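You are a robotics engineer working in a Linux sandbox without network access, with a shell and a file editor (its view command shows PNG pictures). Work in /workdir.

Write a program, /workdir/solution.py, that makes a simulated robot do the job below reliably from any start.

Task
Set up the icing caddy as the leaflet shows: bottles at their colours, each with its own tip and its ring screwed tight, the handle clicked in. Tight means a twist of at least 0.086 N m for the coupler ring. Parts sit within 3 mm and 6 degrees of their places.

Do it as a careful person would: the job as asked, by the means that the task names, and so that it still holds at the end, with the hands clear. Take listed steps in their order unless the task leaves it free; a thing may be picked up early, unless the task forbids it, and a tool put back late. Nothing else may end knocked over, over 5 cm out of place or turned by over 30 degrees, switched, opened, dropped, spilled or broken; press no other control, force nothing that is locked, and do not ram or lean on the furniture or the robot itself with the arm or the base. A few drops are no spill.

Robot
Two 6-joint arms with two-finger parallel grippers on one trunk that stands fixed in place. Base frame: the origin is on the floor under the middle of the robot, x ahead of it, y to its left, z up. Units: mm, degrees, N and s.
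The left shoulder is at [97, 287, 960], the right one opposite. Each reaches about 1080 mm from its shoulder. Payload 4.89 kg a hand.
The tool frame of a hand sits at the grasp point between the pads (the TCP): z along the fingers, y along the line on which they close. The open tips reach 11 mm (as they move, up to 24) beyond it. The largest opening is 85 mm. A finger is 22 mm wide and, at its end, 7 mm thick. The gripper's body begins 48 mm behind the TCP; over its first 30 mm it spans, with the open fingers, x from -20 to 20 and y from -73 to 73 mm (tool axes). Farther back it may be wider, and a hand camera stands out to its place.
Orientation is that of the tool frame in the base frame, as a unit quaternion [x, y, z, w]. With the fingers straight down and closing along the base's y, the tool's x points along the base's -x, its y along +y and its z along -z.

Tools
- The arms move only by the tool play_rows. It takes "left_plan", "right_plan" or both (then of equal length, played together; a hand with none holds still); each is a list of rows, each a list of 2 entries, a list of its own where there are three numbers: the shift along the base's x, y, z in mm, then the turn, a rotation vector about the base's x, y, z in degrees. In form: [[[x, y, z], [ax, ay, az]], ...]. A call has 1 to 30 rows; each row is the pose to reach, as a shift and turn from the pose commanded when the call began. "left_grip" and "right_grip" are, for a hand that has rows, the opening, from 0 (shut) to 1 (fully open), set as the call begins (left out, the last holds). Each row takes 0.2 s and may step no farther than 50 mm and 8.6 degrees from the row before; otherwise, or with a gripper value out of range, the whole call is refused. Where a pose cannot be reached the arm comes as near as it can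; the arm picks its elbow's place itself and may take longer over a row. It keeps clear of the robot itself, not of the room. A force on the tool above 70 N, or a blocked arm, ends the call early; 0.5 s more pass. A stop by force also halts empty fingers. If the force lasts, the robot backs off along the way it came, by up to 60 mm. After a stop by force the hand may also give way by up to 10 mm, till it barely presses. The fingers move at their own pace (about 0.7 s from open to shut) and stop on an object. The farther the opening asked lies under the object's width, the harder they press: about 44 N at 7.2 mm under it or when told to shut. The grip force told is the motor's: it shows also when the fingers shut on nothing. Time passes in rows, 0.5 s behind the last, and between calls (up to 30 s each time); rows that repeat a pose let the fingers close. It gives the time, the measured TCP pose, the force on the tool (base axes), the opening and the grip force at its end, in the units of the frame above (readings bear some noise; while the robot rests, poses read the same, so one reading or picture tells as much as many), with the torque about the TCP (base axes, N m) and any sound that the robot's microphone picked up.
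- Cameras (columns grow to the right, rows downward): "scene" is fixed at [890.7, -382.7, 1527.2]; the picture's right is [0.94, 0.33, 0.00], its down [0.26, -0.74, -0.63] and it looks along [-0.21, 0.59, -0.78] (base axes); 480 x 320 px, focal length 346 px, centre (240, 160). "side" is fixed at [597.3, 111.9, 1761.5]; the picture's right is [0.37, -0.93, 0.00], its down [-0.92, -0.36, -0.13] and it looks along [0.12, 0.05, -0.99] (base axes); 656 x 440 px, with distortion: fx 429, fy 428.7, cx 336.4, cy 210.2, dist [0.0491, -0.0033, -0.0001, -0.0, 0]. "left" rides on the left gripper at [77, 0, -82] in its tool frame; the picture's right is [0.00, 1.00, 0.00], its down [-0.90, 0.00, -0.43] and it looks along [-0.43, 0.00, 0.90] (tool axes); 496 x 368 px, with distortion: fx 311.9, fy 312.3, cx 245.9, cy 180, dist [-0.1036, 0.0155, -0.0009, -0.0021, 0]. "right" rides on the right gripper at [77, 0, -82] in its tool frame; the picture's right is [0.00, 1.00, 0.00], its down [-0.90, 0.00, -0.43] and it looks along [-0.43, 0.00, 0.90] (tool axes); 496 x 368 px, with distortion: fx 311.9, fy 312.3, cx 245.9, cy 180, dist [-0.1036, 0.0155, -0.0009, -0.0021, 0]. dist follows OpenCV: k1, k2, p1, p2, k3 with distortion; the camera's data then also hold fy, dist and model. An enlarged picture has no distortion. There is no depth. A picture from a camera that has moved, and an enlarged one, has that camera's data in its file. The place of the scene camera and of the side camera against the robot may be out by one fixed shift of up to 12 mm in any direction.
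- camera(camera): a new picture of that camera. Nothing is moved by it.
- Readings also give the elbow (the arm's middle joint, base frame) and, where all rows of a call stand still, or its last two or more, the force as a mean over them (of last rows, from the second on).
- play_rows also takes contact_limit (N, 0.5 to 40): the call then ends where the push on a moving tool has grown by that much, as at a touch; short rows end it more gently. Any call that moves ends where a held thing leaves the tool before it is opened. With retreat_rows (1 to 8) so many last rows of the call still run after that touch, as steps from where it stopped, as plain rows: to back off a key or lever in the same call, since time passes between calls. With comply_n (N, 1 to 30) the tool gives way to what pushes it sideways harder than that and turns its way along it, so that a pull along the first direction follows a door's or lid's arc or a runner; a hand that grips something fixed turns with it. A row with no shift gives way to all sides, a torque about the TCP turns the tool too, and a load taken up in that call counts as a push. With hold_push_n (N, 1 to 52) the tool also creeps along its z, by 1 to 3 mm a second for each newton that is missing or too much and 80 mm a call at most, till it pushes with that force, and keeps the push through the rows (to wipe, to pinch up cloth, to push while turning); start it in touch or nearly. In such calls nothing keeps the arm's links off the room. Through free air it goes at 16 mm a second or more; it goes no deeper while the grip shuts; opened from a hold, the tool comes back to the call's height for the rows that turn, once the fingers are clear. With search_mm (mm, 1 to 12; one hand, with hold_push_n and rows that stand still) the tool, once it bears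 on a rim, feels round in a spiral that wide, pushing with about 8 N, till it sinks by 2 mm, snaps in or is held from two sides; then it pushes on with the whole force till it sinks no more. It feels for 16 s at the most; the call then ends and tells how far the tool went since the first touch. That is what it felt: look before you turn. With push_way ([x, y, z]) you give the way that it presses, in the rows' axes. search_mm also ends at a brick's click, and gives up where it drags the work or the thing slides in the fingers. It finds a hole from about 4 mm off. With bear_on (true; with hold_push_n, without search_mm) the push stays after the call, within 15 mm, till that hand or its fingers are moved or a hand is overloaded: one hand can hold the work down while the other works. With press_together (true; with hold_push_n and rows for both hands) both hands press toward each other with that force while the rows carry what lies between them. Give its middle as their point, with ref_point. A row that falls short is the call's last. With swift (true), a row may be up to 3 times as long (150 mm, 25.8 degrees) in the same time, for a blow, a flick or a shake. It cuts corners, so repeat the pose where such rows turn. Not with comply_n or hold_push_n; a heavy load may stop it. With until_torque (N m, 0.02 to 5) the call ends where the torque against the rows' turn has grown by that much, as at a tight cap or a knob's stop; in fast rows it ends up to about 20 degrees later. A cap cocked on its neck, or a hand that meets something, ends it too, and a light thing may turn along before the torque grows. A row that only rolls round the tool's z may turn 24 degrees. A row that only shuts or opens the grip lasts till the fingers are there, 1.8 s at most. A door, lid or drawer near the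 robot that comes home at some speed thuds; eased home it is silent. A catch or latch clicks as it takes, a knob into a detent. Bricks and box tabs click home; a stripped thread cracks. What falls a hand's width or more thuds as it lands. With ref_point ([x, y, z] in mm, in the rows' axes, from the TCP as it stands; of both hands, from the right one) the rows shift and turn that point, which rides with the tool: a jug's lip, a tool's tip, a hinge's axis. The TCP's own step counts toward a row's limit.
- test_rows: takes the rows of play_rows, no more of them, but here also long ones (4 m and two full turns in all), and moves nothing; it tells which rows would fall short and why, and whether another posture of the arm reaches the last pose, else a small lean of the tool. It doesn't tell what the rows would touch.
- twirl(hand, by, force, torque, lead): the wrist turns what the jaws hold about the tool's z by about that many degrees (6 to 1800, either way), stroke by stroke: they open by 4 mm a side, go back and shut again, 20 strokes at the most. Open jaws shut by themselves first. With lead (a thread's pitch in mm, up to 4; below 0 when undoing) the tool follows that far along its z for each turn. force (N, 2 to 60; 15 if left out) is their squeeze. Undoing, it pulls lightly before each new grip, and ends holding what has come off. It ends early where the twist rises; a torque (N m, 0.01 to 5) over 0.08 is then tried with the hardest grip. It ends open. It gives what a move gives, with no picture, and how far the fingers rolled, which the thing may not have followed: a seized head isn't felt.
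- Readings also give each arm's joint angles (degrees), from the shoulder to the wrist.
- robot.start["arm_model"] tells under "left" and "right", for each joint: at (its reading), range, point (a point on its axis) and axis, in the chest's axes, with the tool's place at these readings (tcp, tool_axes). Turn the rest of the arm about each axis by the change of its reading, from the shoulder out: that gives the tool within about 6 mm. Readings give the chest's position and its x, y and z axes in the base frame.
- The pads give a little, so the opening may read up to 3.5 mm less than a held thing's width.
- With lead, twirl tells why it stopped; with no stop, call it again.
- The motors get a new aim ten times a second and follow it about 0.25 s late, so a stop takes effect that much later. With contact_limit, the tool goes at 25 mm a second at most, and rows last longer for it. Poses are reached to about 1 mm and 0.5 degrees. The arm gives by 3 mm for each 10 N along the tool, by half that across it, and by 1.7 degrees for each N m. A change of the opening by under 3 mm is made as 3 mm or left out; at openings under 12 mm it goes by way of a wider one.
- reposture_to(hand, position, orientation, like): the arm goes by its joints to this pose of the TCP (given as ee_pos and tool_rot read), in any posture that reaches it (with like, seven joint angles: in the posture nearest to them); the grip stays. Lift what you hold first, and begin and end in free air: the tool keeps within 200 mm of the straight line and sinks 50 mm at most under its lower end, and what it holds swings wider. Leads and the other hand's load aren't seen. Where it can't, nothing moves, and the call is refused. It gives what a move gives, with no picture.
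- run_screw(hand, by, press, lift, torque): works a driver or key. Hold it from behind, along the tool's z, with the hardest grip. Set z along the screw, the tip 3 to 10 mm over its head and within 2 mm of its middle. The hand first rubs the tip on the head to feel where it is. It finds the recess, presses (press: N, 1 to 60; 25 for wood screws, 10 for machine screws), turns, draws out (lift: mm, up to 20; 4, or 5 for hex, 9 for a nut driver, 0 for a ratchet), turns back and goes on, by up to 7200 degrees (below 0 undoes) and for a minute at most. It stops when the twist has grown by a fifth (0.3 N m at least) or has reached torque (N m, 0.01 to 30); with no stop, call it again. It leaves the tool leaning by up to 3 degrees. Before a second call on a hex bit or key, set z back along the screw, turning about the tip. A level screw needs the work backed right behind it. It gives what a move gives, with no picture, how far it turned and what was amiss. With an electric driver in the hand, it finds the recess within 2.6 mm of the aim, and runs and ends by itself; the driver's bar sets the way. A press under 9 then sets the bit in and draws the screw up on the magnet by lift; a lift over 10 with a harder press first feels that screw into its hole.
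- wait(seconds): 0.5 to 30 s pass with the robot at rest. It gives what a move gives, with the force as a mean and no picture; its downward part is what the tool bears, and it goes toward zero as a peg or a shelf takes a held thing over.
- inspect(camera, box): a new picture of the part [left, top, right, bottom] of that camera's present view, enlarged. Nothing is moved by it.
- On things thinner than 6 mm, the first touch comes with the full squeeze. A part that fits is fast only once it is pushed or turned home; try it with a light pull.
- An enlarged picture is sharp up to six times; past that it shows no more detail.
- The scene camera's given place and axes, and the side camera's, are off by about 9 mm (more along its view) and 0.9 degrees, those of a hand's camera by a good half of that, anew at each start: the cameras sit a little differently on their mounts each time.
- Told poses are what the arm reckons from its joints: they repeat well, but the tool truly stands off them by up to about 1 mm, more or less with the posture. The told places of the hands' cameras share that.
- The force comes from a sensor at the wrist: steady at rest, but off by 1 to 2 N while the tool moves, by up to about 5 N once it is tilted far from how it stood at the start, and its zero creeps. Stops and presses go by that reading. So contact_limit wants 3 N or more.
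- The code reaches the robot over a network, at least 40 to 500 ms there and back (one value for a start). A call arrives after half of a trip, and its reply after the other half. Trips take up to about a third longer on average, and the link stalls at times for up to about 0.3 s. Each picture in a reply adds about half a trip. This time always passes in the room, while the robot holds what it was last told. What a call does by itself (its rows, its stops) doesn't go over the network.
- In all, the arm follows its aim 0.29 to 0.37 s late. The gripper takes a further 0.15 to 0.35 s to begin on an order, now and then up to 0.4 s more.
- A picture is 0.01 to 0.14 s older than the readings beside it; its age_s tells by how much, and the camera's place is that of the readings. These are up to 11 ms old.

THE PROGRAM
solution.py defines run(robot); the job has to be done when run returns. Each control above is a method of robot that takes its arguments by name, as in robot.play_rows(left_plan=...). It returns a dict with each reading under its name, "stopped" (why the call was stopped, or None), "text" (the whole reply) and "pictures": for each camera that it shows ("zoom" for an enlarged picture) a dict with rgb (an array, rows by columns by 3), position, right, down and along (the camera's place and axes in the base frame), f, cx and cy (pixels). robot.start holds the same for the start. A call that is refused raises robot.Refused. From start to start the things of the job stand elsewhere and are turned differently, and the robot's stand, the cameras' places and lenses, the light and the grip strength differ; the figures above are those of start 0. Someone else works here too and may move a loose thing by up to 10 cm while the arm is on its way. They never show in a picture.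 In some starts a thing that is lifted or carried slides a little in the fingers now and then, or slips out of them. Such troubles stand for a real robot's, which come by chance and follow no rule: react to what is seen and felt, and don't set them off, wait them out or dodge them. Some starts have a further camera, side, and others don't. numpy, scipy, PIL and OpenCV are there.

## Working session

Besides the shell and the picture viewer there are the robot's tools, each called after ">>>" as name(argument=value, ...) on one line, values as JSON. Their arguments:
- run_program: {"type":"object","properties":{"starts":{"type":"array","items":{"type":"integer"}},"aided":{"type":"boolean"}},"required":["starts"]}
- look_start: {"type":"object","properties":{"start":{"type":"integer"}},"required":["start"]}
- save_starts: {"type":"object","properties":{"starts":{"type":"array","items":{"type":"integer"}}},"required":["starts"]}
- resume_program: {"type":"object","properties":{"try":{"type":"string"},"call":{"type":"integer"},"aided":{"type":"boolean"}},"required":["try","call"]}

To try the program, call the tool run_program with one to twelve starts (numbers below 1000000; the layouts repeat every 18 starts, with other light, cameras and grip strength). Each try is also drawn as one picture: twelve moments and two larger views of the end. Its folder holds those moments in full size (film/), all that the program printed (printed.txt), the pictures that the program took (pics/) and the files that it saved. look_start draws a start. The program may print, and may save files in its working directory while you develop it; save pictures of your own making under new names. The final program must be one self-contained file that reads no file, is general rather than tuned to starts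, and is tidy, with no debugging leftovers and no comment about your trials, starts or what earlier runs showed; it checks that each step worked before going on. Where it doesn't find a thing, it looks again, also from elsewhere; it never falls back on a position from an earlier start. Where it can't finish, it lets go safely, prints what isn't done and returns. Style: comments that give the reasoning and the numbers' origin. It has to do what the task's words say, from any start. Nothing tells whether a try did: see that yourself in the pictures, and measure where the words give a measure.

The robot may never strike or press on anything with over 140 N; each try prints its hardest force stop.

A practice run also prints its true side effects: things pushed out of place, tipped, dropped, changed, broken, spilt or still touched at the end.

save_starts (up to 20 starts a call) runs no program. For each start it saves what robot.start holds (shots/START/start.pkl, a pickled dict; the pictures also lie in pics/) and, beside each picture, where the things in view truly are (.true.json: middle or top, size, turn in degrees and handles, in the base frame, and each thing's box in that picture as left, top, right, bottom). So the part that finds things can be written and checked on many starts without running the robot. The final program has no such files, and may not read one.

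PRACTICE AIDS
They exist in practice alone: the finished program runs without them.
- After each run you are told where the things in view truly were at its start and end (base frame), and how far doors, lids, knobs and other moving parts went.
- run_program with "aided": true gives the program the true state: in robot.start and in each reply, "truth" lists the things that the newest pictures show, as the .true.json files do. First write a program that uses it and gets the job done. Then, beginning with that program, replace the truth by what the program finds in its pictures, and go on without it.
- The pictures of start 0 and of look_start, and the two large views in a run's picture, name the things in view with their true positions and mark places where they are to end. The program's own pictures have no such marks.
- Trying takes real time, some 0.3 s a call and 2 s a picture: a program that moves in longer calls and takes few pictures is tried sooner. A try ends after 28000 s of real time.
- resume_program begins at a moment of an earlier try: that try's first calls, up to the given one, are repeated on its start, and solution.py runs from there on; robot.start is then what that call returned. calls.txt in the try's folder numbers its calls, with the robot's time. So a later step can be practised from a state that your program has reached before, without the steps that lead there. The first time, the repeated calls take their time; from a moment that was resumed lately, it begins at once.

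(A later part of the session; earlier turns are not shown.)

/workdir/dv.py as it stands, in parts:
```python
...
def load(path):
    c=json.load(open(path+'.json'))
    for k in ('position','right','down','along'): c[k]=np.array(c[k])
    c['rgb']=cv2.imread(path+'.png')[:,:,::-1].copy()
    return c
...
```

View /workdir/start0/pics/000_scene.png

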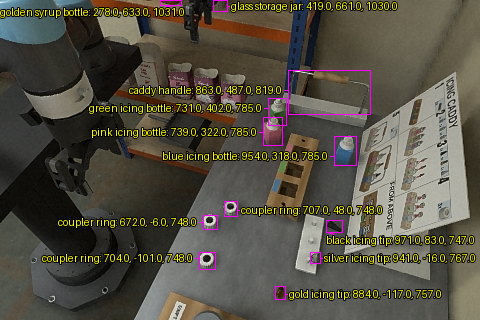

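```bash
cd /workdir && ls runs; ls runs/$(ls runs | sed -n 5p); for r in $(ls runs | head -8); do echo == $r; tail -n 25 runs/$r/printed.txt | cut -c1-420; done | head -120
```

```text
002_start0
003_start0
004_start3
005_start0
006_start5
007_start5
008_start5
009_start5
011_start18
012_start19
012_start20
012_start21
012_start22
012_start23
012_start24
012_start25
012_start26
012_start27
013_start28
013_start29
013_start30
013_start31
013_start32
013_start33
013_start34
013_start35
014_start36
014_start41
014_start43
calls.txt
film
film.png
pics
printed.txt
solution.py
== 002_start0
1.78 times; it has an f, cx and cy of its own
1.80 times; it has an f, cx and cy of its own
1.77 times; it has an f, cx and cy of its own
1.95 times; it has an f, cx and cy of its own
time_s: 6.7
left_ee_pos: [850.6, 220.3, 952.5]
left_tool_rot: [-0.002, 0.99, 0.0, -0.143]
left_wrist_force: [-1.0, -0.5, 0.6]
left_wrist_torque: [0.08, -0.15, -0.01]
left_grip_width: 85.2
left_grasp_force: 0.0
left_joint angles: [4.3, 70.0, 0.0, 4.0, 57.6, 88.7, 4.3]
left_elbow: [458.0, 382.9, 1105.2]
left hand out of reach, approached as far as the arm can: row 7 (row 7: joint 3 at its end (1 is at the shoulder); short by 3.0 mm and 3.0 degrees)
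right_ee_pos: [546.7, -125.3, 1061.0]
right_tool_rot: [0.0, 1.0, 0.0, 0.001]
right_wrist_force: [-0.1, 0.0, 0.4]
right_wrist_torque: [0.01, -0.04, 0.01]
right_grip_width: 85.2
right_grasp_force: 0.1
right_joint angles: [17.6, 9.2, 0.0, 92.0, 101.3, 90.0, 17.6]
right_elbow: [122.9, -393.0, 1379.0]
left joints allow a turn about the tool's z of: [180.0, -170.0]
chest position: [0.0, 0.1, 960.0]
chest axes: [[1.0, 0.0, 0.0], [0.0, 1.0, -0.0001], [0.0, 0.0001, 1.0]]
== 003_start0
[615.86760239 322.         833.12389897]
[770.5700222  322.         933.90717269]
[743.79106989  48.         844.24937823]
[674.6012621   48.         845.84805634]
[834.81649213 200.         945.96640719]
[863.         373.50075505 990.16297917]
[ 843.37084054 -117.          849.65958948]
[900.37084054 -16.         857.65958948]
[930.37084054  83.         842.65958948]
== 004_start3
== 005_start0
wait t 32.1 p [660.1, 179.9, 750.9] F [-0.3, 0.5, 0.6] T [-0.04, -0.03, 0.01] w 85.2 g 0.0 | None []
g t 34.6 p [660.0, 180.2, 789.9] F [-0.3, -0.1, -0.7] T [0.02, -0.02, 0.0] w 60.0 g 0.1 | None []
touch 60 t 37.5 p [660.0, 180.2, 759.0] F [-0.1, -0.1, 0.3] T [0.04, 0.0, 0.02] w 60.0 g 0.1 | stopped in row 7 (left hand): the force on the tool changed by as much as was asked; the commanded pose now lies on the row's line, as far along as the tool got ["stopped in row 7 (left hand): the force on the tool changed by as much as was asked; the commanded pose now lies on the row's line, as far along as the tool got"]
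wait t 38.6 p [660.0, 180.2, 759.0] F [-0.3, 0.0, 0.2] T [0.03, -0.05, 0.03] w 60.0 g 0.6 | None []
g t 40.8 p [660.1, 180.1, 790.3] F [-0.4, -0.1, -0.4] T [0.02, -0.06, -0.02] w 45.2 g 0.1 | None []
touch 45 t 43.5 p [660.0, 180.0, 761.8] F [-0.1, -0.4, 0.4] T [0.06, 0.01, 0.02] w 45.2 g 0.0 | stopped in row 6 (left hand): the force on the tool changed by as much as was asked; the commanded pose now lies on the row's line, as far along as the tool got ["stopped in row 6 (left hand): the force on the tool changed by as much as was asked; the commanded pose now lies on the row's line, as far along as the tool got"
wait t 44.5 p [660.0, 180.0, 761.8] F [-0.2, -0.1, -0.1] T [0.02, -0.02, 0.02] w 45.2 g 0.1 | None []
g t 46.8 p [660.1, 180.0, 789.9] F [0.2, 0.2, -0.7] T [-0.03, 0.03, -0.01] w 34.0 g 0.0 | None []
touch 34 t 49.2 p [659.8, 180.1, 763.1] F [-0.6, 0.1, 0.6] T [0.01, -0.07, 0.02] w 34.0 g 0.0 | stopped in row 5 (left hand): the force on the tool changed by as much as was asked; the commanded pose now lies on the row's line, as far along as the tool got ["stopped in row 5 (left hand): the force on the tool changed by as much as was asked; the commanded pose now lies on the row's line, as far along as the tool got"
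wait t 50.3 p [659.8, 180.1, 763.2] F [-0.3, 0.0, 0.1] T [0.02, -0.03, 0.02] w 34.0 g 0.1 | None []
g t 52.4 p [660.2, 180.0, 790.2] F [-0.6, -0.1, -0.6] T [0.02, -0.08, -0.01] w 20.1 g 0.1 | None []
touch 20 t 54.7 p [660.1, 179.9, 764.1] F [-0.2, -0.1, 0.0] T [0.03, -0.03, 0.02] w 20.1 g 0.0 | stopped in row 4 (left hand): the force on the tool changed by as much as was asked; the commanded pose now lies on the row's line, as far along as the tool got ["stopped in row 4 (left hand): the force on the tool changed by as much as was asked; the commanded pose now lies on the row's line, as far along as the tool got
wait t 55.8 p [660.1, 179.9, 764.1] F [-0.2, -0.2, 0.1] T [0.06, -0.01, 0.03] w 20.1 g 0.1 | None []
g t 58.2 p [660.4, 179.8, 790.0] F [-0.1, 0.1, -0.4] T [-0.01, -0.01, 0.0] w 0.0 g 33.0 | None []
touch 0 t 60.7 p [659.8, 179.9, 763.8] F [-0.1, 0.3, 0.6] T [-0.04, 0.01, 0.0] w 0.0 g 32.9 | stopped in row 5 (left hand): the force on the tool changed by as much as was asked; the commanded pose now lies on the row's line, as far along as the tool got ["stopped in row 5 (left hand): the force on the tool changed by as much as was asked; the commanded pose now lies on the row's line, as far along as the tool got"]
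wait t 61.7 p [659.8, 179.9, 763.8] F [-0.3, -0.2, 0.1] T [0.04, -0.02, 0.01] w 0.0 g 33.5 | None []
down t 67.5 p [739.2, 322.0, 803.1] F [-0.3, 0.1, 0.1] T [-0.02, -0.04, 0.01] w 60.4 g 0.1 | None []
grip t 69.8 p [739.1, 322.0, 803.2] F [-0.4, 0.2, -0.1] T [0.01, -0.06, 0.01] w 40.8 g 25.1 | None []
up t 71.2 p [739.4, 322.1, 900.4] F [0.1, 0.0, -1.5] T [0.0, 0.01, -0.01] w 40.8 g 25.7 | None []
over t 73.5 p [836.1, 265.0, 899.6] F [-0.4, 0.1, -1.3] T [-0.01, -0.05, 0.0] w 40.8 g 25.4 | None []
[{'name': 'pink icing bottle', 'centre': [836.0, 265.0, 882.0], 'size': [42.0, 42.0, 91.0], 'yaw': -90.0, 'tilt': 1, 'foot_top_z': [836.0, 927.0]}]
in t 77.3 p [837.0, 265.2, 815.2] F [0.3, 0.4, 1.1] T [0.01, 0.01, 0.01] w 40.8 g 25.0 | stopped in row 10 (left hand): the force on the tool changed by as much as was asked; the commanded pose now lies on the row's line, as far along as the tool got ["stopped in row 10 (left hand): the force on the tool changed by as much as was asked; the commanded pose now lies on the row's line, as far along as the tool got"]
wait t 78.4 p [836.8, 265.2, 815.2] F [-0.3, -0.2, 0.2] T [0.03, -0.06, 0.02] w 40.8 g 25.4 | None []
open t 79.7 p [836.8, 265.3, 815.2] F [-0.3, -0.1, 0.2] T [0.02, -0.03, 0.02] w 56.4 g 0.1 | None []
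[{'name': 'pink icing bottle', 'centre': [837.0, 265.0, 797.0], 'size': [42.0, 42.0, 91.0], 'yaw': -90.0, 'tilt': 0, 'foot_top_z': [752.0, 843.0]}] [{'name': 'icing caddy', 'centre': [836.0, 200.0, 760.0], 'size': [260.0, 84.0, 40.0], 'yaw': -90.0, 'tilt': 0, 'foot_top_z': [740.0, 780.0]}]
== 006_start5
[{'name': 'caddy handle', 'centre': [834.0, 584.0, 819.0], 'size': [236.0, 22.0, 151.0], 'yaw': 5.0, 'tilt': 0, 'foot_top_z': [744.0, 895.0]}, {'name': 'icing caddy', 'centre': [836.0, 300.0, 760.0], 'size': [260.0, 84.0, 40.0], 'yaw': -90.0, 'tilt': 0, 'foot_top_z': [740.0, 780.0]}]
in t 21.1 p [836.0, 300.1, 815.2] F [1.3, 0.0, 0.4] T [0.01, 0.12, -0.01] w 40.7 g 23.2 | stopped in row 10 (left hand): the force on the tool changed by as much as  []
d t 30.4 p [789.7, -43.2, 767.4] F [0.5, -0.7, 0.2] T [0.12, 0.1, 0.0] w 34.0 g 0.1 |  []
g t 32.3 p [789.8, -43.2, 767.6] F [1.1, -0.6, 0.1] T [0.11, 0.15, 0.0] w 17.2 g 23.2 |  []
o t 38.1 p [836.3, 299.7, 899.3] F [0.2, -0.4, -0.2] T [0.07, 0.03, 0.0] w 17.2 g 22.7 |  []
[{'name': 'gold icing tip', 'centre': [836.0, 300.0, 889.0], 'size': [22.0, 22.0, 34.0], 'yaw': 172.0, 'tilt': 0, 'foot_top_z': [872.0, 906.0]}] [{'name': 'green icing bottle', 'centre': [836.0, 300.0, 797.0], 'size': [42.0, 42.0, 91.0], 'yaw': 90.0, 'tilt': 0, 'foot_top_z': [752.0, 843.0]}]
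tip t 43.8 p [836.7, 299.7, 861.3] F [1.0, 0.0, 1.1] T [0.02, 0.18, 0.02] w 17.2 g 22.5 | stopped in row 8 (left hand): the force on the tool changed by as much as w []
w t 45.4 p [836.7, 299.7, 861.3] F [1.0, 0.4, 0.7] T [-0.03, 0.16, 0.01] w 17.2 g 22.8 |  []
[{'name': 'gold icing tip', 'centre': [837.0, 300.0, 851.0], 'size': [22.0, 22.0, 34.0], 'yaw': 172.0, 'tilt': 0, 'foot_top_z': [834.0, 868.0]}]
g t 55.8 p [740.5, 192.9, 766.2] F [1.3, 0.1, 0.2] T [0.0, 0.17, 0.01] w 33.6 g 27.6 |  []
[{'name': 'coupler ring', 'centre': [836.0, 300.0, 892.0], 'size': [34.0, 34.0, 17.0], 'yaw': 96.0, 'tilt': 0, 'foot_top_z': [884.0, 901.0]}, {'name': 'coupler ring', 'centre': [661.0, 166.0, 748.0], 'size': [34.0, 34.0, 17.0], 'yaw': -53.0, 'tilt': 0, 'foot_top_z': [740.0, 757.0]}, {'name': 'coupler ring', 'centre': [736.0, -13.0, 748.0], 'size': [34.0, 34.0, 17.0], 'yaw': 96.0, 'tilt': 0, 'foot_top_z': [740.0, 757.
ring t 66.6 p [835.9, 299.9, 853.4] F [0.9, -0.5, 0.9] T [0.05, 0.1, -0.01] w 33.6 g 27.7 | stopped in row 12 (left hand): the force on the tool changed by as much as  []
w t 68.1 p [835.9, 299.9, 853.4] F [0.9, 0.1, 0.6] T [0.03, 0.12, -0.01] w 33.6 g 27.7 |  []
[{'name': 'coupler ring', 'centre': [836.0, 300.0, 836.0], 'size': [34.0, 34.0, 17.0], 'yaw': 96.0, 'tilt': 0, 'foot_top_z': [827.0, 844.0]}, {'name': 'coupler ring', 'centre': [661.0, 166.0, 748.0], 'size': [34.0, 34.0, 17.0], 'yaw': -53.0, 'tilt': 0, 'foot_top_z': [740.0, 757.0]}, {'name': 'coupler ring', 'centre': [736.0, -13.0, 748.0], 'size': [34.0, 34.0, 17.0], 'yaw': 96.0, 'tilt': 0, 'foot_top_z': [740.0, 757.
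twirl t 100.8 p [835.6, 300.7, 851.0] F [0.7, -0.2, 0.4] T [0.02, 0.12, -0.02] w 50.4 g 0.1 |  ['fingers rolled: 360.0', 'strokes: 4']
[{'name': 'coupler ring', 'centre': [836.0, 300.0, 833.0], 'size': [34.0, 34.0, 17.0], 'yaw': 98.0, 'tilt': 0, 'foot_top_z': [824.0, 841.0]}, {'name': 'coupler ring', 'centre': [661.0, 166.0, 748.0], 'size': [34.0, 34.0, 17.0], 'yaw': -53.0, 'tilt': 0, 'foot_top_z': [740.0, 757.0]}, {'name': 'coupler ring', 'centre': [736.0, -13.0, 748.0], 'size': [34.0, 34.0, 17.0], 'yaw': 96.0, 'tilt': 0, 'foot_top_z': [740.0, 757.
twirl t 133.9 p [836.2, 298.6, 848.5] F [0.9, 0.1, 0.6] T [-0.01, 0.14, 0.01] w 50.4 g 0.2 |  ['fingers rolled: 360.0', 'strokes: 4']
[{'name': 'coupler ring', 'centre': [835.0, 299.0, 830.0], 'size': [34.0, 34.0, 17.0], 'yaw': 98.0, 'tilt': 0, 'foot_top_z': [821.0, 838.0]}, {'name': 'coupler ring', 'centre': [661.0, 166.0, 748.0], 'size': [34.0, 34.0, 17.0], 'yaw': -53.0, 'tilt': 0, 'foot_top_z': [740.0, 757.0]}, {'name': 'coupler ring', 'centre': [736.0, -13.0, 748.0], 'size': [34.0, 34.0, 17.0], 'yaw': 96.0, 'tilt': 0, 'foot_top_z': [740.0, 757.
twirl t 149.0 p [836.1, 298.9, 848.9] F [1.0, -0.2, 0.1] T [0.04, 0.14, -0.01] w 50.0 g 0.0 | the twist at the wrist rose to the torque asked for ['fingers rolled: 14.0', 'strokes: 2']
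[{'name': 'coupler ring', 'centre': [836.0, 300.0, 830.0], 'size': [34.0, 34.0, 17.0], 'yaw': 87.0, 'tilt': 0, 'foot_top_z': [821.0, 838.0]}, {'name': 'coupler ring', 'centre': [661.0, 166.0, 748.0], 'size': [34.0, 34.0, 17.0], 'yaw': -53.0, 'tilt': 0, 'foot_top_z': [740.0, 757.0]}, {'name': 'coupler ring', 'centre': [736.0, -13.0, 748.0], 'size': [34.0, 34.0, 17.0], 'yaw': 96.0, 'tilt': 0, 'foot_top_z': [740.0, 757.
== 007_start5
s t 134.5 p [836.2, 298.5, 848.7] F [1.0, 0.1, 0.5] T [0.0, 0.15, 0.0] w 50.4 g 0.1 |  ['2.36 times; it has an f, cx and cy of its own']
[-0.5, 48.3, 0.0, 64.3, 111.7, 91.3, -0.2]
g t 136.7 p [836.2, 298.6, 848.8] F [1.3, 0.8, 0.8] T [-0.01, 0.18, 0.0] w 33.6 g 36.0 |  []
w t 138.8 p [836.2, 298.6, 848.8] F [1.5, 1.1, 1.2] T [-0.05, 0.22, 0.0] w 33.6 g 35.8 |  []
t3 t 141.0 p [836.3, 298.7, 848.8] F [1.5, 0.5, 0.8] T [-0.01, 0.18, 0.03] w 33.6 g 35.3 |  []
t6 t 143.2 p [836.4, 298.9, 848.9] F [1.4, 0.4, 0.8] T [0.13, 0.05, 0.04] w 33.6 g 35.5 |  []
t9 t 145.4 p [836.7, 299.0, 848.8] F [2.9, 1.9, 0.7] T [0.13, 0.1, 0.05] w 33.6 g 35.7 |  []
t12 t 147.7 p [836.5, 298.9, 848.9] F [2.6, 1.6, 0.7] T [0.17, 0.07, 0.08] w 33.6 g 35.2 |  []
t15 t 150.0 p [836.6, 299.2, 848.8] F [1.4, 1.6, 0.6] T [0.03, 0.15, 0.08] w 33.6 g 35.9 |  []
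Traceback (most recent call last):
  File "solution.py", line 53, in run
    if k%5==0: print([(t['yaw'],t['centre']) for t in zoom(robot,L,C+[0,0,835],30)['truth'] if t['centre'][2]>790 and abs(t['centre'][1]-300)<5])
                                                      ~~~~^^^^^^^^^^^^^^^^^^^^^^^^
  File "solution.py", line 28, in zoom
    c=robot.start['pictures'][arm.h]; R=arm.R.as_matrix()
      ~~~~~~~~~~~~~~~~~~~~~~~^^^^^^^
KeyError: 'left'
== 008_start5
t18 t 152.9 p [836.6, 299.2, 848.7] F [1.1, -0.5, 1.1] T [0.01, 0.14, 0.1] w 33.2 g 36.0 |  []
t21 t 155.2 p [836.7, 299.3, 848.6] F [1.4, -0.3, 0.4] T [0.04, 0.18, 0.12] w 33.2 g 35.9 |  []
t24 t 157.5 p [836.3, 299.3, 848.7] F [1.8, 2.0, 0.5] T [0.06, 0.09, 0.19] w 32.8 g 35.7 |  []
t27 t 159.7 p [836.4, 299.3, 848.7] F [1.5, 0.1, 0.3] T [-0.02, 0.15, 0.25] w 32.8 g 35.7 |  []
t30 t 162.0 p [836.5, 299.3, 848.6] F [0.9, -0.8, 0.3] T [-0.1, 0.19, 0.31] w 32.8 g 35.6 |  []
[(87.0, [836.0, 300.0, 798.0]), (167.0, [836.0, 300.0, 851.0]), (76.0, [836.0, 300.0, 830.0])]
t33 t 165.1 p [836.5, 299.3, 848.7] F [1.0, -0.5, 0.3] T [0.0, 0.15, 0.33] w 32.8 g 35.6 |  []
t36 t 167.3 p [836.4, 299.4, 848.7] F [0.8, -0.3, 0.4] T [-0.01, 0.21, 0.33] w 33.2 g 36.1 |  []
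t39 t 169.6 p [836.3, 299.2, 848.6] F [0.9, -1.0, 0.0] T [-0.07, 0.21, 0.31] w 33.2 g 35.8 |  []
t42 t 171.9 p [836.3, 299.2, 848.7] F [1.0, -0.4, 0.3] T [0.01, 0.14, 0.38] w 33.2 g 35.9 |  []
t45 t 174.2 p [836.3, 299.3, 848.7] F [1.6, -0.2, 0.6] T [-0.03, 0.25, 0.34] w 33.2 g 35.9 |  []
[(79.0, [836.0, 300.0, 798.0]), (158.0, [836.0, 300.0, 851.0]), (64.0, [836.0, 300.0, 830.0])]
t48 t 177.3 p [836.2, 299.3, 848.7] F [0.4, 0.0, 0.5] T [0.01, 0.12, 0.35] w 33.2 g 36.5 |  []
```

```bash
cd /workdir && python -c "
import pickle
D,T=pickle.load(open('data/18.pkl','rb'))
for k,t in T.items(): print(k,t)
s=pickle.load(open('shots/0/start.pkl','rb')); print(s.keys()); print(s['text'][:1500])
"
```

```text
pink icing bottle {'name': 'pink icing bottle', 'centre': [739.0, 322.0, 785.0], 'size': [42.0, 42.0, 91.0], 'yaw': -54.0, 'tilt': 0, 'foot_top_z': [740.0, 831.0]}
silver icing tip {'name': 'silver icing tip', 'centre': [941.0, -16.0, 767.0], 'size': [22.0, 22.0, 34.0], 'yaw': -35.0, 'tilt': 0, 'foot_top_z': [750.0, 784.0]}
green icing bottle {'name': 'green icing bottle', 'centre': [731.0, 402.0, 785.0], 'size': [42.0, 42.0, 91.0], 'yaw': -45.0, 'tilt': 0, 'foot_top_z': [740.0, 831.0]}
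gold icing tip {'name': 'gold icing tip', 'centre': [884.0, -117.0, 757.0], 'size': [22.0, 22.0, 34.0], 'yaw': 41.0, 'tilt': 0, 'foot_top_z': [740.0, 774.0]}
blue icing bottle {'name': 'blue icing bottle', 'centre': [954.0, 318.0, 785.0], 'size': [42.0, 42.0, 91.0], 'yaw': -95.0, 'tilt': 0, 'foot_top_z': [740.0, 831.0]}
black icing tip {'name': 'black icing tip', 'centre': [971.0, 83.0, 747.0], 'size': [22.0, 22.0, 34.0], 'yaw': -106.0, 'tilt': 102, 'foot_top_z': [731.0, 764.0]}
coupler ring[672.0, -6.0, 748.0] {'name': 'coupler ring', 'centre': [672.0, -6.0, 748.0], 'size': [34.0, 34.0, 17.0], 'yaw': -88.0, 'tilt': 0, 'foot_top_z': [740.0, 757.0]}
coupler ring[707.0, 48.0, 748.0] {'name': 'coupler ring', 'centre': [707.0, 48.0, 748.0], 'size': [34.0, 34.0, 17.0], 'yaw': -90.0, 'tilt': 0, 'foot_top_z': [740.0, 757.0]}
coupler ring[704.0, -101.0, 748.0] {'name': 'coupler ring', 'centre': [704.0, -101.0, 748.0], 'size': [34.0, 34.0, 17.0], 'yaw': 177.0, 'tilt': 0, 'foot_top_z': [740.0, 757.0]}
caddy handle {'name': 'caddy handle', 'centre': [863.0, 487.0, 819.0], 'size': [236.0, 22.0, 151.0], 'yaw': 1.0, 'tilt': 0, 'foot_top_z': [744.0, 895.0]}
icing caddy {'name': 'icing caddy', 'centre': [836.0, 200.0, 760.0], 'size': [260.0, 84.0, 40.0], 'yaw': -90.0, 'tilt': 0, 'foot_top_z': [740.0, 780.0]}
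handle rest {'name': 'handle rest', 'centre': [863.0, 487.0, 757.0], 'size': [50.0, 270.0, 34.0], 'yaw': -89.0, 'tilt': 0, 'foot_top_z': [740.0, 774.0]}
glass storage jar {'name': 'glass storage jar', 'centre': [419.0, 661.0, 1030.0], 'size': [100.0, 100.0, 164.0], 'yaw': 9.0, 'tilt': 0, 'foot_top_z': [948.0, 1112.0]}
leaflet {'name': 'leaflet', 'centre': [1098.0, 232.0, 873.0], 'size': [420.0, 193.0, 265.0], 'yaw': -89.0, 'tilt': 0, 'foot_top_z': [740.0, 1005.0]}
nozzle stand {'name': 'nozzle stand', 'centre': [923.0, 23.0, 751.0], 'size': [150.0, 48.0, 22.0], 'yaw': -87.0, 'tilt': 0, 'foot_top_z': [740.0, 762.0]}
tape spool {'name': 'tape spool', 'centre': [808.0, -372.0, 825.0], 'size': [80.0, 80.0, 43.0], 'yaw': 155.0, 'tilt': 90, 'foot_top_z': [785.0, 865.0]}
empty core {'name': 'empty core', 'centre': [808.0, -372.0, 824.0], 'size': [83.0, 83.0, 24.0], 'yaw': 108.0, 'tilt': 90, 'foot_top_z': [783.0, 866.0]}
dict_keys(['stopped', 'text', 'time_s', 'left_ee_pos', 'left_tool_rot', 'left_wrist_force', 'left_wrist_torque', 'left_grip_width', 'left_grasp_force', 'left_joint angles', 'left_elbow', 'right_ee_pos', 'right_tool_rot', 'right_wrist_force', 'right_wrist_torque', 'right_grip_width', 'right_grasp_force', 'right_joint angles', 'right_elbow', 'chest position', 'chest axes', 'pictures', 'arm_model'])
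time_s: 0.0
left_ee_pos: [498.3, 403.4, 1015.9]
left_tool_rot: [0.0, 1.0, 0.0, 0.0]
left_wrist_force: [0.0, 0.0, 0.0]
left_wrist_torque: [0.0, 0.0, 0.0]
left_grip_width: 85.2
left_grasp_force: 0.1
left_joint angles: [-15.6, -7.3, 0.0, 115.7, 108.4, 90.0, -15.6]
left_elbow: [10.1, 399.0, 1381.9]
right_ee_pos: [546.6, -125.3, 1061.0]
right_tool_rot: [0.0, 1.0, 0.0, 0.001]
right_wrist_force: [0.0, 0.0, 0.0]
right_wrist_torque: [0.0, 0.0, 0.0]
right_grip_width: 85.2
right_grasp_force: 0.2
right_joint angles: [17.6, 9.2, 0.0, 92.0, 101.3, 90.0, 17.6]
right_elbow: [123.1, -393.0, 1378.9]
chest position: [0.0, 0.0, 960.0]
chest axes: [[1.0, 0.0, 0.0], [0.0, 1.0, 0.0], [0.0, 0.0, 1.0]]
```

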